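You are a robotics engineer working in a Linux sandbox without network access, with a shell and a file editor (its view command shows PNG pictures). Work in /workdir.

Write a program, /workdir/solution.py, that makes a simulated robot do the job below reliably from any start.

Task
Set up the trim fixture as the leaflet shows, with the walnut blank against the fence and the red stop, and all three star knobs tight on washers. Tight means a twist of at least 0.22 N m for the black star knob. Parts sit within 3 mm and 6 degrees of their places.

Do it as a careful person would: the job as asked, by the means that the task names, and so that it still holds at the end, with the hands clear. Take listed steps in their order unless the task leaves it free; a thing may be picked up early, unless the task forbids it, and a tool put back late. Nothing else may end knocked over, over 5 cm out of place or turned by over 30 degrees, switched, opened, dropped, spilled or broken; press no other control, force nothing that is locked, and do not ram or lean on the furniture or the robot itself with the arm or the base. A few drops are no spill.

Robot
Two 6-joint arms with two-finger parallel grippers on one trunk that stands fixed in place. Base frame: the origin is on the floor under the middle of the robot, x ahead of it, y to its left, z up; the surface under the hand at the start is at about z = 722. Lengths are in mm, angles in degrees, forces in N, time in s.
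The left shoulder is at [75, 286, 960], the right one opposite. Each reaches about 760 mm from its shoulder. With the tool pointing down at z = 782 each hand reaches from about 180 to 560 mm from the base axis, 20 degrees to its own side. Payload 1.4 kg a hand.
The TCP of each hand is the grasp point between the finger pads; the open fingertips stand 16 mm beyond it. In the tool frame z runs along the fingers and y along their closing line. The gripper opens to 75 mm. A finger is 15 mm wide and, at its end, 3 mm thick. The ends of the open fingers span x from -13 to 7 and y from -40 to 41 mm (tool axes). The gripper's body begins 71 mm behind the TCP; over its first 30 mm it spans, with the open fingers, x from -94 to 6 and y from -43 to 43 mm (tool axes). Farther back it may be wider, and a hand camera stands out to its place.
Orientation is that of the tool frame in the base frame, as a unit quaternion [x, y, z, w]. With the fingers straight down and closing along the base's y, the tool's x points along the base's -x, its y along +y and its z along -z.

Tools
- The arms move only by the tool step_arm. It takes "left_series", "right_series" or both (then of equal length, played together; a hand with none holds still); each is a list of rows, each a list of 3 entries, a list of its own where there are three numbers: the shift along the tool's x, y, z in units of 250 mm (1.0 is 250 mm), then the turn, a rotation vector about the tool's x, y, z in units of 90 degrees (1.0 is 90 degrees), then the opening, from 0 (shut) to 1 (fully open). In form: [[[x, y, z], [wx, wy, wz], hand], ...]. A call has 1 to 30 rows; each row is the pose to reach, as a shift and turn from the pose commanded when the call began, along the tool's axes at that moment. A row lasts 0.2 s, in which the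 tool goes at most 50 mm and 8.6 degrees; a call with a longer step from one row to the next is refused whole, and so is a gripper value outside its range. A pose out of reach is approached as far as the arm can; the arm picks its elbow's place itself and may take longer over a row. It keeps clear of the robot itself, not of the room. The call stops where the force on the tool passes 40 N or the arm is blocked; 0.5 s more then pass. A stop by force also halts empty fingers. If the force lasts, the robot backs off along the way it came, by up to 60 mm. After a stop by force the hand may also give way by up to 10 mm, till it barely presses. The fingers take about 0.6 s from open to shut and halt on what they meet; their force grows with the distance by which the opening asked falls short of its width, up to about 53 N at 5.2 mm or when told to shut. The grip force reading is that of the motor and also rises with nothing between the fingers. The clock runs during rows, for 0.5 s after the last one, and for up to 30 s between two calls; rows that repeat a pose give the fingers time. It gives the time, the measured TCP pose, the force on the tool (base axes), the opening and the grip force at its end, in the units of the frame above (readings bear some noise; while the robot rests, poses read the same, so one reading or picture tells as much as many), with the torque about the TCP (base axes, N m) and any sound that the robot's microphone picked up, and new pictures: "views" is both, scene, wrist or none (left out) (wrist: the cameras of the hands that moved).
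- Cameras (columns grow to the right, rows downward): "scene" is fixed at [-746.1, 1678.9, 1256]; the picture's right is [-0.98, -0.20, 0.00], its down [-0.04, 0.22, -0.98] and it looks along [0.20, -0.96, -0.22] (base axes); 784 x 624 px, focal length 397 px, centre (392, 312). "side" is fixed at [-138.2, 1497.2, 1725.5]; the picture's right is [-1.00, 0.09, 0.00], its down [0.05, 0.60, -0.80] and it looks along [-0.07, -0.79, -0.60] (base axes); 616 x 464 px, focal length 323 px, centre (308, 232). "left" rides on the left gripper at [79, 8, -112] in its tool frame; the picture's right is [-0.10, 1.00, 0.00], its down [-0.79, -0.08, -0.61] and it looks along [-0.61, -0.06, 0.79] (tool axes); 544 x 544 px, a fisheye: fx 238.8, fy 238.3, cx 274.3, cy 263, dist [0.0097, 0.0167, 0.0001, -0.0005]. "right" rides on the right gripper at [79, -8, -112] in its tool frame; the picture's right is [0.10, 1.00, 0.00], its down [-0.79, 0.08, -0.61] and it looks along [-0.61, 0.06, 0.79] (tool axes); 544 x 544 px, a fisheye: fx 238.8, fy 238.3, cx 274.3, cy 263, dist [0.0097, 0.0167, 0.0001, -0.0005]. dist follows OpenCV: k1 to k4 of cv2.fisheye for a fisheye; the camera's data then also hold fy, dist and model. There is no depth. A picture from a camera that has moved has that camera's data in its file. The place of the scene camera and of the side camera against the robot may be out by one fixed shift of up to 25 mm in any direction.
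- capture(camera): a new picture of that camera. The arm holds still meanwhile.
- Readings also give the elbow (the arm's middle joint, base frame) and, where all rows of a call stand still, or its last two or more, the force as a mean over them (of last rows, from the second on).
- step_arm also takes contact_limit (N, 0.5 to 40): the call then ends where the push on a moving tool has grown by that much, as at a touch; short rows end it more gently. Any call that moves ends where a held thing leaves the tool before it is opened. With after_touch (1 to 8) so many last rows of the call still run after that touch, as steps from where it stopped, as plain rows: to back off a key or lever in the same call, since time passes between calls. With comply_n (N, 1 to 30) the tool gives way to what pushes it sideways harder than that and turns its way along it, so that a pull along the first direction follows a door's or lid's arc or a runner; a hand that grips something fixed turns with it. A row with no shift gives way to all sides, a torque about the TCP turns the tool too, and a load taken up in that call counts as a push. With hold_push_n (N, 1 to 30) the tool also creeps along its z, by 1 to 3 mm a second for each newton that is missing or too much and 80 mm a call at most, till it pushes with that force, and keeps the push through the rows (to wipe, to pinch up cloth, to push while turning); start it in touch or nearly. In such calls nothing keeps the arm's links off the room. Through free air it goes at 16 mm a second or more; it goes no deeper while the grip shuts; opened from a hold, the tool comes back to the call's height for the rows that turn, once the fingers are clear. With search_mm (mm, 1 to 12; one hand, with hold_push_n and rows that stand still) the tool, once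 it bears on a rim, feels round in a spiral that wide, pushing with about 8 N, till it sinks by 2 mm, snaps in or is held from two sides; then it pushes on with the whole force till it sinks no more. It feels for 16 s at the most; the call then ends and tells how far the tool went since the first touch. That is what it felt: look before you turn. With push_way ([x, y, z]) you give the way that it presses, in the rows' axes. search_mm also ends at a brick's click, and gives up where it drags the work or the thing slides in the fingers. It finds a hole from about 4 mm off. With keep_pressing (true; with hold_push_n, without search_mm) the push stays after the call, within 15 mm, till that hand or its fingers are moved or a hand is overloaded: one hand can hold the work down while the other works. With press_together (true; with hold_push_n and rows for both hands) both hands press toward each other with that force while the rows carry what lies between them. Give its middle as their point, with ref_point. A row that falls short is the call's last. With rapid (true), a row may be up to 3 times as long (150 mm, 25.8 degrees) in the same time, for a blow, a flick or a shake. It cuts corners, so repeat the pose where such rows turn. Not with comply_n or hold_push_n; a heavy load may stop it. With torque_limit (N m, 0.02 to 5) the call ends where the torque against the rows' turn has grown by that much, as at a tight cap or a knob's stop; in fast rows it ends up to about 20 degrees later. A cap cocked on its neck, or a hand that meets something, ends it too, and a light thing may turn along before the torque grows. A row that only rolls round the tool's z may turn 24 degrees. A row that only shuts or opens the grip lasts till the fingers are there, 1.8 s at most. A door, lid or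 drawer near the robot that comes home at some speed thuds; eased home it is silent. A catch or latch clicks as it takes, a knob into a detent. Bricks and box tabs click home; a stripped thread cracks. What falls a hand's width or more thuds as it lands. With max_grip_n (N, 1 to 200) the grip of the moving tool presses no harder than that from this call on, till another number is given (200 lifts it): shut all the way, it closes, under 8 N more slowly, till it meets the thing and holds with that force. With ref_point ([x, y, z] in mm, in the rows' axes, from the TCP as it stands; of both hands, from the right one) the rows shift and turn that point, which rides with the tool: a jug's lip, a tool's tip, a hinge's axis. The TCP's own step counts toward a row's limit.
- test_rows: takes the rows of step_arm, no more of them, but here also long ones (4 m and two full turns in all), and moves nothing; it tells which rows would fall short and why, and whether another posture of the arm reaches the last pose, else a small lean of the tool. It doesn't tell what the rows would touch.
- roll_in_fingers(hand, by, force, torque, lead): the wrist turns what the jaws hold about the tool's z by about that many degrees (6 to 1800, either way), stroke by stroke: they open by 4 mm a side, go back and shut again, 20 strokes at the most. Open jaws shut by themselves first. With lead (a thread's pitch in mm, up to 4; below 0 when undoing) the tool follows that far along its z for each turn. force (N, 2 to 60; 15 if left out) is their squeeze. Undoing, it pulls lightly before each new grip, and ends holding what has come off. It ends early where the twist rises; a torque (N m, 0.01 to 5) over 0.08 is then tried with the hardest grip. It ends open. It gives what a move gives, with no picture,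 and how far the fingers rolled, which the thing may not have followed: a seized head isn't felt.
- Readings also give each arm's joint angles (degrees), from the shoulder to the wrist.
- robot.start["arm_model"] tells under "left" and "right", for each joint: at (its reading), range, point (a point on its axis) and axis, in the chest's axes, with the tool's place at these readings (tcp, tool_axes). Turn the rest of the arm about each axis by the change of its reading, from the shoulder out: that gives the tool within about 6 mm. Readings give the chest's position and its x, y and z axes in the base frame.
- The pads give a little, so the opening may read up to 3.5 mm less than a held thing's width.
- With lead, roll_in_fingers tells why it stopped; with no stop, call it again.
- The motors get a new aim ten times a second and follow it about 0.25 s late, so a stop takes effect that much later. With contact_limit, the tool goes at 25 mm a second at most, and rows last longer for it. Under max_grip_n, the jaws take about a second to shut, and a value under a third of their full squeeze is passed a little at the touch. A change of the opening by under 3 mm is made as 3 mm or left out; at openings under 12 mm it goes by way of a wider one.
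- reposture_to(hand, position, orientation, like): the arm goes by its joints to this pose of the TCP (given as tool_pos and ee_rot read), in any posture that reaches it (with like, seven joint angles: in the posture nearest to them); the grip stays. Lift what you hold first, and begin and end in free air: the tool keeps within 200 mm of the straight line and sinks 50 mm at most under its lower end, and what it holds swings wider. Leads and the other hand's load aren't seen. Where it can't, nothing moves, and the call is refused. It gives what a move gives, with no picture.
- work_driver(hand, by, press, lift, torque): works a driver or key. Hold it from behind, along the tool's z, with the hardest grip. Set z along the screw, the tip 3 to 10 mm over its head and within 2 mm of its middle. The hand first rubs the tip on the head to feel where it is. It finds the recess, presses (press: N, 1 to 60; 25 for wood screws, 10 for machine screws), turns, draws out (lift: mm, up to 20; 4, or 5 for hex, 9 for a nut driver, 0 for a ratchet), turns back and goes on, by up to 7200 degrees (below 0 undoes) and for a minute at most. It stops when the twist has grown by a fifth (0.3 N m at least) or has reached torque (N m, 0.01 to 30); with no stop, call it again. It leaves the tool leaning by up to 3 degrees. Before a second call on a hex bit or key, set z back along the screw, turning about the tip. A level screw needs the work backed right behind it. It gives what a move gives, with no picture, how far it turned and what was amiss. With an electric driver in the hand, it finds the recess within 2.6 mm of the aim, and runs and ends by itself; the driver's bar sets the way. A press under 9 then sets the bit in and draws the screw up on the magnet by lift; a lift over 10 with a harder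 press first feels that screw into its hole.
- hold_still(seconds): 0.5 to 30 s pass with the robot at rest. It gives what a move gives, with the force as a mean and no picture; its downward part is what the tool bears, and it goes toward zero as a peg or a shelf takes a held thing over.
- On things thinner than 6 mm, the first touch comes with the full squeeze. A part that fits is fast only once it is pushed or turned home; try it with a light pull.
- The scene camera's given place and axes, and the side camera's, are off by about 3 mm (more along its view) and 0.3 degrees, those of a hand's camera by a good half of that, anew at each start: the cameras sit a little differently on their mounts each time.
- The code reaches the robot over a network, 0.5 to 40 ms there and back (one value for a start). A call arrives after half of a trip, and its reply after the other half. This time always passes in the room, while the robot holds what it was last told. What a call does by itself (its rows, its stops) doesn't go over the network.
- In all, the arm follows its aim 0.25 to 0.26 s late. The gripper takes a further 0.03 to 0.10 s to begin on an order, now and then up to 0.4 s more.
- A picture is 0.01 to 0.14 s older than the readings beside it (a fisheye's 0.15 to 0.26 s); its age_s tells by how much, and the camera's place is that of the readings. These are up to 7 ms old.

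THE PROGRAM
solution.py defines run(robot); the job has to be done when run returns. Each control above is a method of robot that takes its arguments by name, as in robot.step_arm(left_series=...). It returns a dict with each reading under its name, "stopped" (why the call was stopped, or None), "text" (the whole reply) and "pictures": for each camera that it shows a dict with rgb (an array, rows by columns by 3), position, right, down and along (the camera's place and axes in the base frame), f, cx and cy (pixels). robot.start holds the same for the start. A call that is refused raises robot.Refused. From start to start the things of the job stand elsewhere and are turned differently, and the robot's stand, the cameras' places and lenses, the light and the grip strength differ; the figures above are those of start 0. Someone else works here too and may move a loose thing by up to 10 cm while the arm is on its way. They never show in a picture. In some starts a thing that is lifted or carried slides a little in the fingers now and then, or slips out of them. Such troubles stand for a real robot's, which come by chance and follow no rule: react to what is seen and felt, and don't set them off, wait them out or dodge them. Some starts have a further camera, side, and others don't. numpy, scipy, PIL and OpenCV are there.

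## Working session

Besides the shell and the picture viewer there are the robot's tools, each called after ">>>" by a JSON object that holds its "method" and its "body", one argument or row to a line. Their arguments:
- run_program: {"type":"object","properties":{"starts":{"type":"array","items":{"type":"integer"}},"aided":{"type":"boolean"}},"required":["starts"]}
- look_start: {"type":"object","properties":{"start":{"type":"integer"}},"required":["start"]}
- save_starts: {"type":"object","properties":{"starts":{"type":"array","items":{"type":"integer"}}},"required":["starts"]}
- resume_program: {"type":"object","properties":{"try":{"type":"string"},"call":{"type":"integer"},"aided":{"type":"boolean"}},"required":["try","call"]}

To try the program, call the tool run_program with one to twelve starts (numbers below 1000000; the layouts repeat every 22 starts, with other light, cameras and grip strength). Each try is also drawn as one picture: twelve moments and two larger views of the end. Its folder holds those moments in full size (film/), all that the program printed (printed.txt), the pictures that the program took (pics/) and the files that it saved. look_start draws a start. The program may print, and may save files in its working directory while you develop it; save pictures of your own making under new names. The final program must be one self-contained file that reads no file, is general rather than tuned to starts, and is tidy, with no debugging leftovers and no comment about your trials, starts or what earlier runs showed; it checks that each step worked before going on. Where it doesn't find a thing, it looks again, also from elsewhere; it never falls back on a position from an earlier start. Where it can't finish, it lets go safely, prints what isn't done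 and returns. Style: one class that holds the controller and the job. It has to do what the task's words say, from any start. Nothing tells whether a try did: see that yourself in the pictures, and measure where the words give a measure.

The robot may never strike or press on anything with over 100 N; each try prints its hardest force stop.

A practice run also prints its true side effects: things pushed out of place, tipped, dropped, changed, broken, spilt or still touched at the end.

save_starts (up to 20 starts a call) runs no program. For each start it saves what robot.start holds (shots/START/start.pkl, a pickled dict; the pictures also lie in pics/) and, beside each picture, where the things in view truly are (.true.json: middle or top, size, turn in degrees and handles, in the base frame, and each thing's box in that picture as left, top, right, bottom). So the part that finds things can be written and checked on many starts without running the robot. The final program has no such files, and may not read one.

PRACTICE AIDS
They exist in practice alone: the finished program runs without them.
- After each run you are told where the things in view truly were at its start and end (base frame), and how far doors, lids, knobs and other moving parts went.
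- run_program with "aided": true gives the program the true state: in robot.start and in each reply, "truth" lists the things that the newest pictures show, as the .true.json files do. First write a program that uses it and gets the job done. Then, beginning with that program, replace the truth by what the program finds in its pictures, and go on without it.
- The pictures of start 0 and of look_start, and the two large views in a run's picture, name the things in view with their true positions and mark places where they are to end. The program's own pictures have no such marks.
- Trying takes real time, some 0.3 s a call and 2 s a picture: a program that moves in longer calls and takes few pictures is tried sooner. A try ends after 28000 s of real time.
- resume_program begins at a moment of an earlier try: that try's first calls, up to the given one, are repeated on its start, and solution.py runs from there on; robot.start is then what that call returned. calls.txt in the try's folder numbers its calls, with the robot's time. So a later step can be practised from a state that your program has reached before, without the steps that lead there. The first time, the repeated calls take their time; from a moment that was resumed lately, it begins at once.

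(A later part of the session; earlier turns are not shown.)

```bash
cd /workdir; cat src/30_motion.py src/40_vision.py
```

```text
    # Motion

    def read(self, arm):
        """Takes the arm's readings from the last reply; the tool's place sharpens its rounded angles."""
        joints = np.array(self.reply[arm.name + '_joint angles'], float)[JOINTS]
        state = self.forward(arm, joints)
        slope = state.jacobian[:3]
        miss = self.reply[arm.name + '_tool_pos'] - state.pose[:3, 3]
        arm.joints = joints + slope.T @ np.linalg.solve(slope @ slope.T + 6 * np.eye(3), miss)
        arm.width = self.reply[arm.name + '_width']
        arm.force = np.array(self.reply[arm.name + '_contact_force'])

    def take_aim(self, arm, joints):
        """Sends the arm to an absolute aim, so that the program knows what the motors were told."""
        arm.aim = self.forward(arm, joints).pose
        self.robot.reposture_to(hand=arm.name, position=arm.aim[:3, 3].tolist(),
                                orientation=Rotation.from_matrix(arm.aim[:3, :3]).as_quat().tolist())
        self.reply = self.robot.hold_still(seconds=0.5)
        self.read(arm)

    def play(self, arm, rows, **options):
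        """Plays rows of joint aims, with what the held part weighs made up for."""
        rows = np.array(rows)
        if arm.held:
            rows -= self.torques(self.state(arm), arm.held.pose[:3, 3], -9.81 * arm.held.shape.mass * Z) / STIFFNESS
        aims = self.forward(arm, np.clip(rows, arm.limits[0] + 0.3, arm.limits[1] - 0.3)).pose
        for first in range(0, len(aims), 30):
            self.send(arm, aims[first:first + 30], **options)

    def send(self, arm, aims, views='none', **options):
        steps = between(frame(), np.linalg.inv(arm.aim) @ np.array(aims))
        series = [[(step[:3] / 250).tolist(), (step[3:] / 90).tolist(), arm.opening / 75] for step in steps]
        self.reply = self.robot.step_arm(**{arm.name + '_series': series}, views=views, rapid=True, **options)
        arm.aim = aims[-1]
        self.read(arm)
        if arm.held:
            arm.held.pose = self.camera(arm) @ arm.grasp
        if self.reply['stopped']:
            reason = self.reply['stopped']
            self.take_aim(arm, arm.joints - (0, 2, 0, 0, 0, 0))
            raise Mishap(f'the {arm.name} arm was stopped: {reason}')

    def rows_along(self, arm, waypoints, speed):
        """Rows through joint waypoints that start and end gently and lead each joint by its friction."""
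        waypoints = np.array(waypoints)
        poses = self.forward(arm, waypoints).pose
        lengths = np.maximum(np.linalg.norm(np.diff(poses[:, :3, 3], axis=0), axis=1),
                             np.abs(np.diff(waypoints, axis=0)).max(1) * 4) + 1e-6
        along = np.r_[0, np.cumsum(lengths)]
        phase = np.linspace(0, 1, int(along[-1] / speed) + 4)
        eased = along[-1] * (phase - 0.7 * np.sin(2 * np.pi * phase) / (2 * np.pi))
        rows = np.transpose([np.interp(eased, along, column) for column in waypoints.T])
        half = (len(rows) + 1) // 2
        ways = np.array([rows[min(index + 2, len(rows) - 1)] - rows[max(index - half // 2 - 2, 0)]
                         for index in range(len(rows))])
        whole = waypoints[-1] - waypoints[0]
        ways = np.where(np.abs(ways) > 0.15, ways, whole * (np.abs(whole) > 0.15))
        return list(rows + np.sign(ways) * FRICTION)

    def follow(self, arm, *legs):
        """Moves through legs of (joint waypoints, mm a row) and leaves the motors slack at the end."""
        rows, joints = [], arm.joints
        for waypoints, speed in legs:
            rows += self.rows_along(arm, [joints, *waypoints], speed)
            joints = waypoints[-1]
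        self.play(arm, rows + [rows[-1]] * 2 + [joints])

    def line(self, arm, goal, start=None, near=None):
        """Joint waypoints on a straight line, as far as the arm reaches along it."""
        start = self.tool(arm) if start is None else start
        poses = nudge(start, between(start, goal) * np.linspace(0.2, 1, 5)[:, None])
        joints, room = self.inverse(arm, poses, arm.joints if near is None else near)
        return joints if room.min() >= 0 else joints[:max(1, np.argmax(room < 0))]

    def slide(self, arm, goal, speed=12):
        self.follow(arm, (self.line(arm, goal), speed))

    def travel(self, arm, goal):
        """Goes to these joint angles over everything on the table."""
        ground = self.relief(12, [arm.held])
        points = np.vstack([self.hand_points(arm.opening), self.held_points(arm)])
        phase = np.linspace(0, 1, 21)[1:, None]
        for arch in (0, 4, 8, 14, 22, 32):
            path = arm.joints + (goal - arm.joints) * np.clip(phase * 1.25 - 0.125, 0, 1)
            path[:, 1] -= arch * np.minimum(1, 10 * np.minimum(phase, 1 - phase))[:, 0]
            gaps = self.clearance(ground, self.state(arm, np.vstack([arm.joints, path])).pose, points)
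            distance = np.abs(goal - arm.joints).max()
            if gaps[2:-2].min() > min(30, min(gaps[0], gaps[-1]) - 2 + distance):
                break
        self.follow(arm, (path, 45))

    def pulse(self, arm, error, point, spin=0.5, height=0.5):
        """Corrects a small error of a point that rides with the tool, by one kick of the joints.

        The wrist's joints take fine steps and the large ones coarse steps, so those join in only where it pays.
        """
        state = self.state(arm)
        slope = state.jacobian.copy()
        slope[:3] += np.radians(np.cross(slope[3:].T, point - state.pose[:3, 3]).T)
        weights = np.array([1, 1, height, 0.6, 0.6, spin])
        slopes, error = slope * weights[:, None] * JOINT_SETS[:, None], error * weights
        back = np.swapaxes(slopes, 1, 2)
        steps = np.linalg.solve(back @ slopes + 0.02 * np.eye(6), back @ error[:, None])
        best = np.argmin((((slopes @ steps)[..., 0] - error) ** 2).sum(1) + JOINT_SETS @ PULSE_EFFORT)
        step, used = steps[best, :, 0], JOINT_SETS[best]
        start, way, size = arm.joints, np.sign(step) * used, np.abs(step)
        if size.max() > 2.5:
            self.follow(arm, ([start + step], 10))
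            return
        row, column = (way > 0).astype(int), np.arange(6)
        kick = start + way * (arm.pulse[row, column] + size + (1 / PULSE_GAIN - 1) * np.minimum(size, 0.8))
        self.play(arm, [start, kick, kick, start + step])
        gone = (arm.joints - start) * way
        short = np.where(gone < 0.03, np.maximum(size, 0.2), size - gone)
        learnt = arm.pulse[row, column] + 0.5 * np.clip(short, -0.5, 0.5) * used
        arm.pulse[row, column] = np.clip(learnt, 0.5 * PULSE_START, 2 * PULSE_START)

    def settle(self, arm, goal, across=1.0, upright=1.5, tries=5):
        """Brings the tool to a pose close by, going by the readings."""
        for _ in range(tries):
            tool = self.tool(arm)
            error = between(tool, goal)
            if np.hypot(*error[:2]) < across and abs(error[2]) < upright and np.abs(error[3:]).max() < 1.2:
                break
            self.pulse(arm, error, tool[:3, 3], height=across / upright)

    def grip(self, arm, opening, force=200):
        arm.opening = float(np.clip(opening, 0, 75))
        self.send(arm, [arm.aim] * 5, max_grip_n=force)

    def look(self, arm):
        """Takes a picture with the arm at rest and finds the camera in it."""
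        self.send(arm, [arm.aim], views='wrist')
        self.forget(arm)
        view = self.new_view(arm, self.reply['pictures'][arm.name])
        self.locate(view)
        if arm.held:
            arm.held.pose = self.camera(arm) @ arm.grasp
        return view

    # Pictures

    @staticmethod
    def project(view, points):
        local = (points - view.pose[:3, 3]) @ view.pose[:3, :3]
        across = np.hypot(local[..., 0], local[..., 1]) + 1e-9
        angle = np.minimum(np.arctan2(across, local[..., 2]), 1.8)
        radius = angle * np.polyval(view.lens, angle ** 2)
        return local[..., :2] * (radius / across)[..., None] * view.focal + view.centre

    @staticmethod
    def rays(view, pixels):
        flat = (pixels - view.centre) / view.focal
        angle = radius = np.hypot(flat[..., 0], flat[..., 1]) + 1e-9
        for _ in range(6):
            angle = radius / np.polyval(view.lens, angle ** 2)
        local = np.concatenate([flat * (np.sin(angle) / radius)[..., None], np.cos(angle)[..., None]], -1)
        return local @ view.pose[:3, :3].T

    def on_level(self, view, pixels, height):
        """Where the rays through these pixels meet a level."""
        rays, eye = self.rays(view, pixels), view.pose[:3, 3]
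        return eye + rays * ((height - eye[2]) / np.minimum(rays[..., 2], -1e-3))[..., None]

    @staticmethod
    def sample(image, pixels):
        grid = pixels.reshape(len(pixels), -1, 2).astype(np.float32)
        values = cv2.remap(image, grid, None, cv2.INTER_LINEAR, borderMode=cv2.BORDER_CONSTANT)
        return values.reshape(pixels.shape[:-1] + image.shape[2:])

    def cover(self, view, pieces, margin=0):
        """The pixels that these convex clouds of points cover."""
        mask = np.zeros(view.image.shape[:2], np.uint8)
        for piece in pieces:
            outline = cv2.convexHull((self.project(view, piece) * 16).astype(np.int32))
            cv2.fillConvexPoly(mask, outline, 1, shift=4)
        return cv2.dilate(mask, np.ones((2 * margin + 1,) * 2, np.uint8)) > 0

    @staticmethod
    def finger_pieces(width):
        pieces = []
        for side in (1, -1):
            cuts = [np.c_[oblong(x0, x1, y0, y1) + (0, width / 2), np.full(4, z)] * (1, side, 1)
                    for z, x0, x1, y0, y1 in FINGER]
            pieces += [np.vstack(pair) for pair in zip(cuts, cuts[1:])]
        return pieces

    def new_view(self, arm, picture):
        """A picture of a hand camera, with the pixels that the hand itself leaves free."""
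        view = Record(arm=arm, pose=self.camera(arm), lens=np.r_[picture['dist'][::-1], 1], tints={},
                      focal=np.array([picture['f'], picture['fy']]), centre=np.array([picture['cx'], picture['cy']]),
                      image=cv2.GaussianBlur(picture['rgb'].astype(np.float32), (0, 0), 0.6))
        rows, columns = np.indices(view.image.shape[:2])
        inside = np.hypot(columns - view.centre[0], rows - view.centre[1]) < 1.09 * view.focal[0]
        carriage = oblong(-95, 11, -arm.width / 2 - 24, max(44, arm.width / 2 + 24)) * (1, arm.side)
        hand = self.finger_pieces(arm.width) + [extruded(*prism) for prism in HAND + [(carriage, -72, -63)]]
        view.free = inside & ~self.cover(view, [carry(self.tool(arm), piece) for piece in hand], 4)
        return view

    def tint(self, view, kind):
        """How much each pixel has the colour of this kind of part, from 0 to 1."""
        if not view.tints:
            grid = np.stack(np.meshgrid(np.arange(-150, 151, 10), np.arange(-390, 391, 10), [BOARD_TOP]), -1)
            grid = grid.reshape(-1, 3)
            pixels = self.project(view, grid[~self.hidden_by(self.fixed[1], view.pose[:3, 3], grid, 3)])
            colours = self.sample(view.image, pixels)[self.sample(view.free.astype(np.float32), pixels) > 0.99]
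            grey = np.median(colours, 0) if len(colours) > 20 else np.full(3, 120.0)
            red, green, blue = np.moveaxis(np.log((view.image + 2) / (grey + 2)), -1, 0).astype(np.float32)
            bright = np.maximum(red, blue)
            around = cv2.morphologyEx(cv2.blur(bright, (5, 5)), cv2.MORPH_CLOSE, np.ones((65, 65), np.uint8))
            view.tints[None] = np.dstack([red - blue, red - green, bright, bright - around.clip(-0.6, 0.1)])
            slope = np.hypot(*np.gradient(green))
            view.tints['washer'] = slope ** 2 / (slope ** 2 + 0.035 ** 2)
        if kind not in view.tints:
            tint = 1
            for weights, low, high, soft in TINTS[kind]:
                value = view.tints[None] @ np.float32(weights)
                tint = tint * np.clip(0.5 + np.minimum(value - low, high - value) / (2 * soft), 0, 1)
            view.tints[kind] = tint
        return view.tints[kind]

    # Edges

    @staticmethod
    def edges(thing, eye):
        """Short lengths of the edges that face the eye: middles, ways, and kinds.

        Kind 1 is part of the outline and 2 the rim of a hole; both have their inside on the left.
        """
        eye = carry(np.linalg.inv(thing.pose), eye)
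        runs = []
        for outline, low, high in thing.shape.prisms:
            ahead = np.roll(outline, -1, 0)
            way = unit(ahead - outline)
            front = ((eye[:2] - outline) * way[:, ::-1] * (1, -1)).sum(1) > 0
            for level, sense, facing in ((high, 1, eye[2] > high), (low, -1, eye[2] < low)):
                ends = [np.c_[points, np.full(len(points), level)][front | facing] for points in (outline, ahead)]
                runs.append((*ends[::sense if facing else -sense], (front != facing)[front | facing]))
            before = np.roll(front, 1)
            sharp = (way * np.roll(way, 1, 0)).sum(1) < 0.6
            shown = (front != before) | (front & sharp & (len(outline) < 12))
            heights = np.where(before[shown, None], (low, high), (high, low)).T
            runs.append((*(np.c_[outline[shown], z] for z in heights), (front != before)[shown]))
        top, bottom = thing.shape.corners[:, 2].max(), thing.shape.corners[:, 2].min()
        for x, y, radius in thing.shape.holes:
            rim = np.c_[circle(radius, (x, y), 16), np.full(16, top if eye[2] > top else bottom)]
            runs.append((rim, np.roll(rim, -1 if eye[2] > top else 1, 0), np.full(16, 2)))
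        starts, ends, kinds = (np.concatenate(column) for column in zip(*runs))
        counts = np.maximum(1, np.linalg.norm(ends - starts, axis=1) // (2.9 + thing.shape.radius / 200)).astype(int)
        run = np.repeat(np.arange(len(counts)), counts)
        ways = (ends - starts)[run] / counts[run, None]
        middles = starts[run] + ways * (np.arange(len(run)) - (np.cumsum(counts) - counts)[run] + 0.5)[:, None]
        return carry(thing.pose, middles), ways @ thing.pose[:3, :3].T, kinds[run]

    @staticmethod
    def hidden_by(thing, eye, points, margin):
        """Which points lie behind or within the thing, made thicker by the margin."""
        back = np.linalg.inv(thing.pose)
        eye, points = carry(back, eye), carry(back, points)
        hidden = np.zeros(len(points), bool)
        near = np.linalg.norm(np.cross(unit(points - eye), eye), axis=1) < thing.shape.radius + 2
        for piece in thing.shape.pieces if near.any() else ():
            normals = piece.planes[:, :3]
            rate = (points[near] - eye) @ normals.T
            cross = (margin - piece.planes[:, 3] - normals @ eye) / np.where(np.abs(rate) < 1e-9, 1e-9, rate)
            hidden[near] |= np.where(rate < 0, cross, 0).max(1) < np.where(rate >= 0, cross, 1).min(1).clip(max=1)
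        return hidden

    def probe(self, view, things, pivot, doubt):
        """Seeks the visible edges of these things in the picture, each across its own way."""
        eye = view.pose[:3, 3]
        found = [self.edges(thing, eye) for thing in things]
        names = np.repeat([thing.kind for thing in things], [len(points) for points, _, _ in found])
        points, ways, kinds = (np.concatenate(column) for column in zip(*found))
        free = view.free.astype(np.float32)
        shown = (self.sample(free, self.project(view, points)) > 0.5) & ((names != 'board') | (points[:, 2] > 11))
        for other in self.fixed + self.parts + things[:1]:
            loose = all(other is not thing for thing in things + self.fixed)
            margin = 1.0 if loose and things[0] is self.fixed[0] else -0.3
            shown[shown] = ~self.hidden_by(other, eye, points[shown], margin) if shown.any() else False
        if not shown.any():
            return None
        points, ways, kinds, names = points[shown], ways[shown], kinds[shown], names[shown]
        pixels = self.project(view, points)
        along = (self.project(view, points + ways / 100) - pixels) * 100
        share = np.minimum(1, np.linalg.norm(along, axis=1) / 4)
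        along = unit(along)
        across = along[:, ::-1] * (-1, 1)
        slope = ((self.project(view, points + np.eye(3)[:, None] / 100) - pixels) * across).sum(-1).T * 100
        slope = np.c_[slope, np.radians(np.cross(points - pivot, slope))]
        reach = int(np.clip(2.5 * np.percentile(np.sqrt((slope @ doubt * slope).sum(1)), 80), 4, 60))
        offsets = np.arange(-reach - 2.0, reach + 3)
        line = pixels[:, None] + across[:, None] * offsets[:, None]
        colour = sum(self.sample(view.image, line + side * along[:, None]) for side in (-1.3, 0, 1.3)) / 3
        change = (colour[:, 2:] - colour[:, :-2]) / 2
        strength = np.sqrt((change ** 2).mean(-1) + 3 * change.var(-1))
        outward_lighter = ((kinds == 2) & (names != 'washer')) | ((kinds == 1) & (names == 'stud'))
        strength[outward_lighter] = change[outward_lighter].mean(-1)
        strength[names == 'board'] = change[names == 'board'] @ (0.8, 0, -0.8)
        strength = np.maximum(strength, 0) * (self.sample(free, line[:, 1:-1]) > 0.99)
        before, here, after = strength[:, :-2], strength[:, 1:-1], strength[:, 2:]
        peaks = (here > before) & (here >= after) & (before > 0) & (after > 0)
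        contrast = peaks * here / (colour[:, 2:-2].mean(-1) + 25)
        weight = contrast ** 2 / (contrast ** 2 + 0.03 ** 2) * (contrast > 0.01)
        if things[0].kind in TINTS:
            tint = self.sample(self.tint(view, things[0].kind), line)
            inner, outer = tint[:, :-4], tint[:, 4:]
            weight *= np.where(kinds[:, None] == 1, 0.15 + 0.85 * inner * (1 - 0.7 * outer), 0.7)
        best = np.argsort(-weight * (1 + contrast), 1)[:, :4]
        shift = offsets[2:-2] + np.clip((before - after) / 2 / np.minimum(before - 2 * here + after, -1e-9), -0.5, 0.5)
        return Record(shift=np.take_along_axis(shift, best, 1), weight=np.take_along_axis(weight, best, 1),
                      share=share, slope=slope, reach=np.full(len(share), reach))

    @staticmethod
    def agreement(edges, steps, blur):
        misfit = edges.shift - (steps @ edges.slope.T)[..., None]
        return edges.weight * edges.share[:, None] / (1 + (misfit / blur) ** 2) ** 2

    def descend(self, edges, step, mean, sureness, blurs):
        """Robust least squares from one first guess: the step, its information, and its merit."""
        rows = np.arange(len(edges.share))
        for blur in blurs:
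            agreement = self.agreement(edges, step, blur)
            best = agreement.argmax(1)
            weighted = edges.slope.T * agreement[rows, best] / 0.8 ** 2
            information = weighted @ edges.slope
            step = np.linalg.solve(information + sureness, weighted @ edges.shift[rows, best] + sureness @ mean)
        merit = self.agreement(edges, step, blurs[-1]).max(1).sum()
        return Record(step=step, information=information, merit=merit, count=edges.share.sum(), edges=edges,
                      rank=merit - (step - mean) @ sureness @ (step - mean) / 2)

    def align(self, views, things, pivot, doubt):
        """Finds the motion about the pivot that lays the things' edges on those in the pictures."""
        sureness, moved, fit = np.linalg.inv(doubt), frame(pivot), None
        for _ in range(4):
            back = frame(pivot) @ np.linalg.inv(moved)
            probes = [self.probe(Record(**{**vars(view), 'pose': back @ view.pose}), things, pivot, doubt)
                      for view in views]
            probes = [vars(probe) for probe in probes if probe]
            if not probes:
                return None
            edges = Record(**{key: np.concatenate([probe[key] for probe in probes]) for key in probes[0]})
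            mean, reach = between(frame(pivot), back @ frame(pivot)), edges.reach.max()
            if reach > 5:
                guesses = self.random.multivariate_normal(np.zeros(6), doubt, 20 * reach + 100)
                guesses[0] = 0
                few = Record(**{key: value[::1 + len(value) // 300] for key, value in vars(edges).items()})
                order = np.argsort(-self.agreement(few, guesses, reach / 5).max(-1).sum(-1))[:10]
                fits = [self.descend(edges, guess, mean, sureness, np.geomspace(reach * 0.3, 1.5, 8))
                        for guess in guesses[order]]
                fit = max(fits, key=lambda candidate: candidate.rank)
            else:
                fit = self.descend(edges, np.zeros(6), mean, sureness, [2, 1.5, 1, 1, 0.8, 0.8])
            moved = moved @ frame(fit.step[:3], turn(fit.step[3:]))
            doubt = doubt / 9
            if reach <= 5 and np.abs(edges.slope @ fit.step).max() < 0.7:
                break
        fit.motion = moved @ np.linalg.inv(frame(pivot))
        return fit

    def locate(self, view):
        """Finds the camera by the board's edges, and learns the arm's errors from that."""
        arm = view.arm
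        slope = self.camera_slope(arm)
        expected = slope @ arm.doubt @ slope.T
        fit = self.align([view], self.fixed, view.pose[:3, 3], expected)
        view.located = bool(fit) and fit.merit > max(25, 0.15 * fit.count)
        if view.located:
            found = np.linalg.inv(fit.motion) @ view.pose
            noise = np.linalg.inv(fit.information + 1e-6 * np.eye(6)) * 2
            gain = arm.doubt @ slope.T @ np.linalg.inv(expected)
            for _ in range(2):
                arm.hidden = arm.hidden + gain @ between(self.camera(arm), found)
            arm.doubt = arm.doubt - arm.doubt @ slope.T @ np.linalg.solve(expected + noise, slope @ arm.doubt)
            view.pose = found
        return fit

    def find_board(self, views):
        """Seeks the grey board on the wooden table; the pose found is in the views' own frame."""
        cell = 6
        xs, ys = np.arange(150, 960, cell), np.arange(-900, 901, cell)
        grid = np.stack(np.meshgrid(xs, ys, [TABLE_HEIGHT + BOARD_TOP], indexing='ij'), -1)[:, :, 0]
        greyness = 0
        for view in views:
            pixels = self.project(view, grid)
            colour = self.sample(view.image, pixels)
            warmth = (colour[..., 0] - colour[..., 2]) / (colour[..., 0] + colour[..., 2] + 20)
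            light = colour.mean(-1) * (self.sample(view.free.astype(np.float32), pixels) > 0.99)
            usable = light > 0.4 * np.percentile(light, 95)
            low, high = np.percentile(warmth[usable], (5, 60))
            greyness = greyness + np.clip(((low + high) / 2 - warmth) / (high - low) * 3, -1, 1) * usable
        offsets = np.stack(np.meshgrid(*[np.arange(-80, 81) * cell] * 2, [0], indexing='ij'), -1)[:, :, 0]
        found = []
        for yaw in range(-45, 46, 3):
            beyond = (np.abs(offsets @ turn(yaw * Z)) - (160, 400, 100)).max(-1)
            template = np.select([beyond < -50, beyond < 0, beyond < 50], [0.3, 1, -1]).astype(np.float32)
            match = cv2.filter2D(greyness.astype(np.float32), -1, template, borderType=cv2.BORDER_CONSTANT)
            row, column = np.unravel_index(match.argmax(), match.shape)
            found.append((match.max() / np.abs(template).sum(), xs[row], ys[column], yaw))
        match, x, y, yaw = max(found)
        return frame((x, y, TABLE_HEIGHT), turn(yaw * Z)), match

    def refine(self, part, views, doubt):
        """Fits a part's pose to its edges in the pictures."""
        fit = self.align(views, [part], part.pose[:3, 3], doubt)
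        if fit:
            part.pose = fit.motion @ part.pose
        return fit
```

```bash
cd /workdir; cat src/45_find.py src/50_plan.py src/60_handle.py
```

```text
    # Finding parts

    def loose(self):
        return [part for part in self.parts if not part.placed]

    def sightings(self, kind, views, middle, reach):
        """Poses in which the pictures, laid out on the table, look like this kind of part; the best first."""
        cell = 1.5 if kind in ('pin', 'washer') else 3
        low, high = np.maximum(TABLE[0], middle[:2] - reach), np.minimum(TABLE[1], middle[:2] + reach)
        grid = np.stack(np.meshgrid(*map(np.arange, low, high, (cell, cell)), indexing='ij'), -1)
        ground = self.height_at(self.relief(0, self.loose()), grid)
        points = np.dstack([grid, ground + RESTS[kind][-1][2, 3] * (2 if kind == 'washer' else 1)])
        known = [carry(part.pose, piece.corners) for part in self.parts for piece in part.shape.pieces
                 if not (part.placed and part.kind in ('stop', 'featherboard'))]
        looks = weights = 0
        for view in views:
            clear = (view.free & ~self.cover(view, known + LEAFLET, 3)).astype(np.float32)
            pixels, sight = self.project(view, points), view.pose[:3, 3] - points
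            weight = self.sample(clear, pixels) * (250 * sight[..., 2] / (sight ** 2).sum(-1)) ** 3
            looks = looks + weight * (2 * self.sample(self.tint(view, kind), pixels) - 1)
            weights = weights + weight
        looks = (looks / (weights + 0.01)).astype(np.float32)
        found = []
        for pose, template in self.templates(kind, cell):
            match = cv2.filter2D(looks, -1, template, borderType=cv2.BORDER_CONSTANT) * (ground < 50)
            peaks = (match == cv2.dilate(match, np.ones((9, 9), np.uint8))) & (match > 0.4)
            found += [(match[at], frame((*grid[at], ground[at])) @ pose) for at in zip(*np.nonzero(peaks))]
        kept = []
        for _, pose in sorted(found, key=lambda pair: -pair[0]):
            if all(np.linalg.norm(pose[:2, 3] - other[:2, 3]) > 18 for other in kept):
                kept.append(pose)
        return kept

    @staticmethod
    def templates(kind, cell):
        """A part's resting poses, each with a picture from above that is positive on it and negative round it."""
        size = int((SHAPES[kind].radius + 14) / cell)
        grid = np.stack(np.meshgrid(*[np.arange(-size, size + 1) * cell] * 2, indexing='ij'), -1)
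        rest = RESTS[kind][-(kind == 'pin')]
        yaws = [0] if kind in ('knob', 'washer') else np.arange(0, 180, 4 if SHAPES[kind].radius > 100 else 10)
        for yaw in yaws:
            pose = frame(rotation=turn(yaw * Z)) @ rest
            planes = ConvexHull(carry(pose, SHAPES[kind].corners)[:, :2]).equations
            beyond = (grid @ planes[:, :2].T + planes[:, 2]).max(-1)
            if kind == 'washer':
                on = (np.abs(beyond) < 0.9) | (np.abs(beyond + 7.6) < 0.9)
                off = (np.abs(beyond + 3.8) < 1.2) | (np.abs(beyond - 6) < 1.5)
            else:
                on, off = beyond < -2 * (kind == 'knob'), (beyond > cell) & (beyond < 4 * cell)
            yield pose, (on / on.sum() - off / off.sum()).astype(np.float32)

    def guesses(self, kind, sighting):
        """The poses that a sighting may stand for."""
        place = sighting[:3, 3] - RESTS[kind][-(kind == 'pin')][2, 3] * Z
        if kind == 'knob':
            ground = self.height_at(self.relief(0, self.loose()), place[:2] + circle(9, count=8))
            return [frame((*place[:2], level), turn(yaw * Z)) @ rest for level in np.unique(ground)
                    for rest in RESTS[kind] for yaw in ((0, 30) if abs(rest[2, 2]) > 0.99 else range(0, 360, 30))]
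        yaw = np.degrees(np.arctan2(-sighting[0, 1], sighting[1, 1]))
        halves = (0, 180) if kind in ('stop', 'featherboard') else (0,)
        shifts = np.arange(-36, 37, 12) if kind in ('fence', 'blank') else (0,)
        return [frame(place, turn((yaw + half) * Z)) @ frame(shift * X) @ rest
                for rest in RESTS[kind] for half in halves for shift in shifts]

    def likeness(self, part, views, fit):
        """How well a fitted part explains the pictures, from 0 to 1: by all its edges, by those that
        fix it in its least certain direction, and by its colour."""
        if not fit or fit.count < 8:
            return 0
        ways = unit(fit.edges.slope[:, :3]) @ part.pose[:3, :2]
        agreement = self.agreement(fit.edges, fit.step, 0.8).max(1)
        weakest = (agreement @ ways ** 2 / (fit.edges.share @ ways ** 2 + 2)).min()
        likeness = (fit.merit / (fit.count + 5) + weakest) / 2
        if part.kind in TINTS:
            pieces = [carry(part.pose, piece.corners) for piece in part.shape.pieces]
            inside, near = (np.hstack([self.tint(view, part.kind)[self.cover(view, pieces, margin) & view.free]
                                       for view in views]) for margin in (0, 6))
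            outside = (near.sum() - inside.sum()) / (len(near) - len(inside) + 1)
            likeness *= np.clip(0.4 + inside.sum() / (len(inside) + 1) - outside, 0, 1)
        return likeness

    def examine(self, kind, poses, views, shift=4):
        """The part of this kind that fits the pictures best, starting from each of these poses."""
        place = poses[0][:3, 3]
        views = [view for view in views if self.sample(view.free.astype(np.float32), self.project(view, place[None]))]
        views = sorted(views, key=lambda view: np.sum((view.pose[:3, 3] - place) ** 2) / view.pose[2, 3])[:3]
        best = Record(likeness=0)
        for pose in poses if views else ():
            part = self.new_thing(kind, pose)
            ground = self.height_at(self.relief(0, self.loose()), carry(pose, part.shape.corners))
            uneven = np.ptp(ground) > 5 and kind not in ('pin', 'washer')
            spin = min(10, 350 / part.shape.radius)
            fit = self.refine(part, views, self.pose_doubt(part, shift, 0.4 + 2 * uneven, 0.5 + 5 * uneven, spin))
            part.likeness = self.likeness(part, views, fit)
            best = max(best, part, key=lambda thing: thing.likeness)
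        return best

    def find(self, kind, views, count=1, middle=np.zeros(3), reach=700):
        """Up to so many parts of this kind that the pictures show near a place and that are not yet known."""
        choices = [self.guesses(kind, pose) for pose in self.sightings(kind, views, middle, reach)[:count + 2]]
        choices += [[pose] for pose in HOLDERS.get(kind, ()) if np.abs(pose[:2, 3] - middle[:2]).max() < reach]
        found = []
        for part in sorted((self.examine(kind, poses, views) for poses in choices), key=lambda part: -part.likeness):
            if part.likeness > LEAST_LIKENESS[kind] and len(found) < count and not any(
                    other.kind == kind and np.linalg.norm((other.pose - part.pose)[:2, 3]) < 20
                    for other in self.parts + found):
                found.append(part)
        return found

    def close_views(self, place):
        """Pictures of a place from two sides, by the nearer hand."""
        for arm in sorted(self.arms, key=lambda arm: np.linalg.norm(self.base(arm) - place)):
            views = [self.look_at(arm, place, 200, 15, swing) for swing in (-25, 25)]
            views = [view for view in views if view and view.located]
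            if views:
                return views
        return []

    def fetch(self, kind, goal):
        """A loose part of this kind, freshly seen: where it was last, or else anywhere on the table."""
        place, tries = HOLDERS.get(kind, [goal])[0][:3, 3], 0
        known = [part for part in self.loose() if part.kind == kind]
        if known:
            last = min(known, key=lambda part: np.linalg.norm((part.pose - goal)[:3, 3]) + 400 * part.tries)
            place, tries = last.pose[:3, 3] * (1, 1, 0) + 25 * Z, last.tries
            self.parts = [part for part in self.parts if part is not last]
        others = np.stack(np.meshgrid((-270, -80, 90), np.arange(-440, 441, 220), [BOARD_TOP]), -1).reshape(-1, 3)
        for at in [place, *sorted(others, key=lambda other: np.linalg.norm(other - place))]:
            missing = COUNTS[kind] - sum(part.kind == kind for part in self.parts)
            found = self.find(kind, self.close_views(at), missing, at, 150 + SHAPES[kind].radius)
            self.note('fetch', kind, at, [(round(part.likeness, 2), part.pose[:3, 3].round(1).tolist()) for part in found])
            if found:
                self.parts += found
                part = min(found, key=lambda part: np.linalg.norm(part.pose[:3, 3] - at))
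                part.tries = tries
                return part
        raise Mishap(f'no loose {kind} is to be seen')

    # Planning

    def relief(self, margin, without=()):
        """A map of the heights on the table, a cell to the millimetre, with everything made wider."""
        ground = np.zeros(2 * RELIEF_MIDDLE, np.float32)
        things = [thing for thing in self.fixed + self.parts if all(thing is not other for other in without)]
        pieces = [carry(thing.pose, piece.corners) for thing in things for piece in thing.shape.pieces]
        for piece in sorted(pieces, key=lambda corners: corners[:, 2].max()):
            outline = cv2.convexHull(np.round(piece[:, :2] + RELIEF_MIDDLE)[:, ::-1].astype(np.int32))
            cv2.fillConvexPoly(ground, outline, float(piece[:, 2].max()))
        behind = ground[RELIEF_MIDDLE[0] + LEAFLET_FOOT:, RELIEF_MIDDLE[1] - 220:RELIEF_MIDDLE[1] + 220]
        np.maximum(behind, np.arange(len(behind))[:, None] * 1.45 + 3, out=behind)
        return cv2.dilate(ground, cv2.getStructuringElement(cv2.MORPH_ELLIPSE, (2 * margin + 1,) * 2))

    @staticmethod
    def height_at(ground, points):
        cells = np.clip(np.round(points[..., :2]).astype(int) + RELIEF_MIDDLE, 0, 2 * RELIEF_MIDDLE - 1)
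        return ground[cells[..., 0], cells[..., 1]]

    def clearance(self, ground, poses, points):
        points = carry(poses, points)
        return (points[..., 2] - self.height_at(ground, points)).min(-1)

    @staticmethod
    def fill(corners, spacing):
        """Points about this far apart between all pairs of corners, and the corners themselves."""
        share = np.linspace(0, 1, 2 + int(np.ptp(corners, axis=0).max() / spacing))[:, None, None, None]
        points = (corners[:, None] * share + corners * (1 - share)).reshape(-1, 3)
        return np.vstack([corners, points[np.unique(points // spacing, axis=0, return_index=True)[1]]])

    def hand_points(self, opening):
        key = int(opening)
        if key not in self.hand_clouds:
            fingers = self.finger_pieces(key)
            self.hand_clouds[key] = np.vstack(
                [self.fill(piece, 6 if piece[:, 2].max() > 0 else 14) for piece in fingers]
                + [self.fill(extruded(*prism), 20) for prism in (HAND[0], CAMERA_BODY)] + [extruded(*HAND[2])])
        return self.hand_clouds[key]

    def body(self, part):
        """Points all over a part, in its own frame."""
        return np.vstack([self.fill(piece.corners[::1 + len(piece.corners) // 12], 10) for piece in part.shape.pieces])

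    def held_points(self, arm):
        if not arm.held:
            return np.zeros((0, 3))
        return carry(np.linalg.inv(self.tool(arm)) @ arm.held.pose, self.body(arm.held))

    @staticmethod
    def grips(kind):
        """Ways to hold a part: the tool's pose in the part's frame, the width, and a cost for each."""
        poses, widths, costs = [], [], []
        for yaw, width, point, cost in GRIPS[kind]:
            for x, z, pad_cost in PADS[kind]:
                for side in (0, 180):
                    pitch = np.arange(-180, 180, 5.0)[:, None]
                    rotation = turn((yaw + side) * Z) @ turn(-pitch * Y) @ DOWN
                    poses.append(frame(point - rotation @ (x, 0, z), rotation))
                    widths.append(np.full(len(pitch), width))
                    costs.append(np.full(len(pitch), cost + pad_cost))
        return Record(poses=np.concatenate(poses), widths=np.concatenate(widths), costs=np.concatenate(costs))

    def reach_cost(self, arm, tools, openings, grounds, care=0.3):
        """How awkward each of these tool poses is; infinite where it can't be taken."""
        cost = np.full(len(tools), np.inf)
        wrist = carry(np.linalg.inv(self.stand(arm)) @ tools, (-44, 0, -165)) - arm.points[0]
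        open_to = ((np.abs(tools[:, 2, 1]) < 0.55) & (tools[:, 2, 2] < -0.55) & (np.hypot(*wrist.T[:2]) < 570)
                   & (tools[:, 0, 0] * wrist[:, 0] + tools[:, 1, 0] * wrist[:, 1] < 0.65 * np.hypot(*wrist.T[:2])))
        for opening in np.unique(openings[open_to]):
            chosen = np.flatnonzero(open_to & (openings == opening))
            tight, wide = (self.clearance(ground, tools[chosen], self.hand_points(opening)) for ground in grounds)
            cost[chosen] = np.where(tight > -1, np.clip(2 - tight, 0, 3) / 3 + np.clip(2 - wide, 0, 4) / 4, np.inf)
        chosen = np.flatnonzero(np.isfinite(cost))
        if len(chosen):
            joints, room = self.inverse(arm, tools[chosen])
            lean = np.degrees(np.arccos(-tools[chosen, 2, 2].clip(-1, 1)))
            cost[chosen] += (np.where(room > 2.5, np.clip(14 - room, 0, 14) ** 2 / 70, np.inf) + (lean / 35) ** 2
                             + (joints[:, 5] / 130) ** 2 + np.abs(tools[chosen, 2, 1]) * 6
                             + care * (np.clip(64 - joints[:, 2], 0, None) / 12) ** 2)
        return cost

    def station(self, poses, grips, grounds, extra=0.0, room=JAW_ROOM, care=0.3, sweep=0):
        """A place for a part, in its equal poses, with what each grip of each arm costs there.

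        With a sweep, the hand has to go on through so many of the poses before that one.
        """
        tools = poses[:, None] @ grips.poses
        openings = np.broadcast_to(np.minimum(75, grips.widths + 2 * room), tools.shape[:2]).ravel()
        costs = np.array([self.reach_cost(arm, tools.reshape(-1, 4, 4), openings, grounds, care)
                          .reshape(tools.shape[:2]) + extra for arm in self.arms])
        costs = (costs + np.max([np.roll(costs, step, 1) for step in range(sweep + 1)], 0)) / 2
        return Record(poses=poses, choice=costs.argmin(1), cost=costs.min(1))

    def free_spots(self, part, ground):
        """Clear, level places in front of the board, one between the arms and one before each."""
        bases = [self.base(arm) for arm in self.arms]
        grid = np.stack(np.meshgrid(np.arange(-280, -190, 10), np.arange(-450, 451, 10)), -1).reshape(-1, 2)
        ring = np.vstack([circle(radius) for radius in np.linspace(4, min(part.shape.radius + 22, 45), 6)])
        grid = grid[self.height_at(ground, grid[:, None] + ring).max(1) < 1]
        wishes = [bases[0] * share + bases[1] * (1 - share) + (280, 0, 0) for share in (0.5, 0.2, 0.8)]
        return [grid[np.linalg.norm(grid - wish[:2], axis=1).argmin()] for wish in wishes]

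    def plan(self, part, goal, resting_places=(), direct=True):
        """The first carry of the cheapest way to the goal, by way of resting places if need be."""
        kind, grips = part.kind, self.grips(part.kind)
        grounds = [self.relief(margin, [part]) for margin in (2, 6)]
        equals = frame(rotation=EQUAL_TURNS[kind])
        spins = frame(rotation=turn(np.arange(0, 360, 15)[:, None] * Z))
        finals = goal @ (spins if kind in ROUND else equals)
        low_view = -(finals[:, None] @ grips.poses)[..., 2, :3] @ unit(np.array([79, 0, -120]))
        squint = np.where(low_view < -0.24, np.clip(low_view + 0.75, 0, 1) ** 2 * 25, np.inf)
        if kind == 'knob':
            squint = squint + np.where(grips.widths > 37, np.inf, 0)
        stations = [self.station(part.pose @ equals, grips, grounds),
                    self.station(finals, grips, grounds, squint, 3, 1, 4 * (kind == 'knob'))]
        route = self.cheapest(stations, grips, direct)
        if route.cost > 2 * CARRY_COST + 3:
            upright = part.pose[2, 2] > 0.9 or kind in ('pin', 'washer')
            stations += [self.station(pose @ spins, grips, grounds, squint / 2, 4, 0.6) for pose in resting_places]
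            for spot in self.free_spots(part, grounds[0]):
                for rest in RESTS[kind][:1 if upright else None]:
                    pose = frame((*spot, 0)) @ rest
                    if kind in ROUND and abs(rest[2, 2]) > 0.99:
                        variants = [pose @ spins]
                    else:
                        variants = frame(pose[:3, 3], spins[::2, :3, :3] @ pose[:3, :3])[:, None] @ equals
                    for poses in variants:
                        if self.clearance(grounds[1], poses[0], self.body(part)) > -1:
                            stations.append(self.station(poses, grips, grounds, RELAY_COST.get(kind, 0)))
            route = self.cheapest(stations, grips, direct)
        if not np.isfinite(route.cost):
            return None
        start, end = stations[0], stations[route.station]
        return Record(arm=self.arms[route.arm], station=route.station, width=grips.widths[route.grip],
                      cost=route.cost, grip=grips.poses[route.grip],
                      strain=start.cost[route.arm, route.grip] + grips.costs[route.grip],
                      start=start.poses[start.choice[route.arm, route.grip]],
                      end=end.poses[end.choice[route.arm, route.grip]])

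    @staticmethod
    def cheapest(stations, grips, direct):
        """The first step from station 0 on the cheapest chain of carries to station 1."""
        costs = np.array([station.cost for station in stations])
        steps = np.array([(costs + cost + grips.costs).min((1, 2)) for cost in costs]) + CARRY_COST
        if not direct:
            steps[0, 1] = np.inf
        to_go = np.where(np.arange(len(stations)) == 1, 0, np.inf)
        for _ in range(4):
            to_go = np.minimum(to_go, (steps + to_go).min(1))
        station = 1 + np.argmin((steps[0] + to_go)[1:])
        first = costs[0] + costs[station] + grips.costs
        arm, grip = np.unravel_index(first.argmin(), first.shape)
        return Record(cost=to_go[0], station=station, arm=arm, grip=grip)

    def viewpoint(self, arm, point, distance, lean=20, swing=0):
        """Joint angles from which the camera sees a point clear of the fingers, leaning about so."""
        away = point - self.base(arm)
        leans, swings, stretches = (grid.ravel() for grid in np.meshgrid(
            np.arange(-10, 61, 10), np.arange(-60, 61, 15), (1, 1.25, 1.6, 2.2)))
        bearing = np.degrees(np.arctan2(away[1], away[0]))
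        rotations = turn((bearing + swings)[:, None] * Z) @ turn(-leans[:, None] * Y) @ DOWN
        sight = arm.mount[:3, 3] + (distance * stretches)[:, None] * unit(np.array([-0.15, 0, 1]))
        tools = frame(point - (rotations @ sight[..., None])[..., 0], rotations)
        joints, room = self.inverse(arm, tools)
        points = np.vstack([self.hand_points(arm.opening), self.held_points(arm)])
        possible = (room > 8) & (self.clearance(self.relief(12, [arm.held]), tools, points) > 20)
        cost = ((leans - lean) / 20) ** 2 + ((swings - swing) / 25) ** 2 + (stretches - 1) * 8
        return joints[np.where(possible, cost, np.inf).argmin()] if possible.any() else None

    # Handling

    def park(self, arm):
        """Takes an arm up to its own side, out of the other's way."""
        pose = frame(arm.points[0] * (1, 1, 0) + (260, 130 * arm.side, TABLE_HEIGHT + 250), DOWN)
        goal = self.inverse(arm, self.stand(arm) @ pose)[0]
        if np.abs(goal - arm.joints).max() > 6:
            self.travel(arm, goal)

    def use(self, arm):
        for other in self.arms:
            if other is not arm:
                self.park(other)

    def look_at(self, arm, point, distance=190, lean=20, swing=0):
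        joints = self.viewpoint(arm, np.asarray(point, float), distance, lean, swing)
        if joints is None:
            return None
        self.use(arm)
        self.travel(arm, joints)
        return self.look(arm)

    def go_over(self, arm, tool, height):
        """Travels to a place above a tool pose, or as near to that as the arm reaches."""
        self.use(arm)
        joints = self.inverse(arm, tool)[0]
        above = self.line(arm, raised(tool, height), tool, joints)[-1]
        state = self.state(arm, above)
        above[1] += (tool[2, 3] + height - state.pose[2, 3]) / state.jacobian[2, 1]
        self.travel(arm, above)

    def rise(self, arm, height, speed=15):
        goal = raised(self.tool(arm), height)
        path = self.line(arm, goal)
        state = self.state(arm, path[-1])
        last = path[-1] + np.eye(6)[1] * (goal[2, 3] - state.pose[2, 3]) / state.jacobian[2, 1]
        self.follow(arm, ([*path, last], speed))
```

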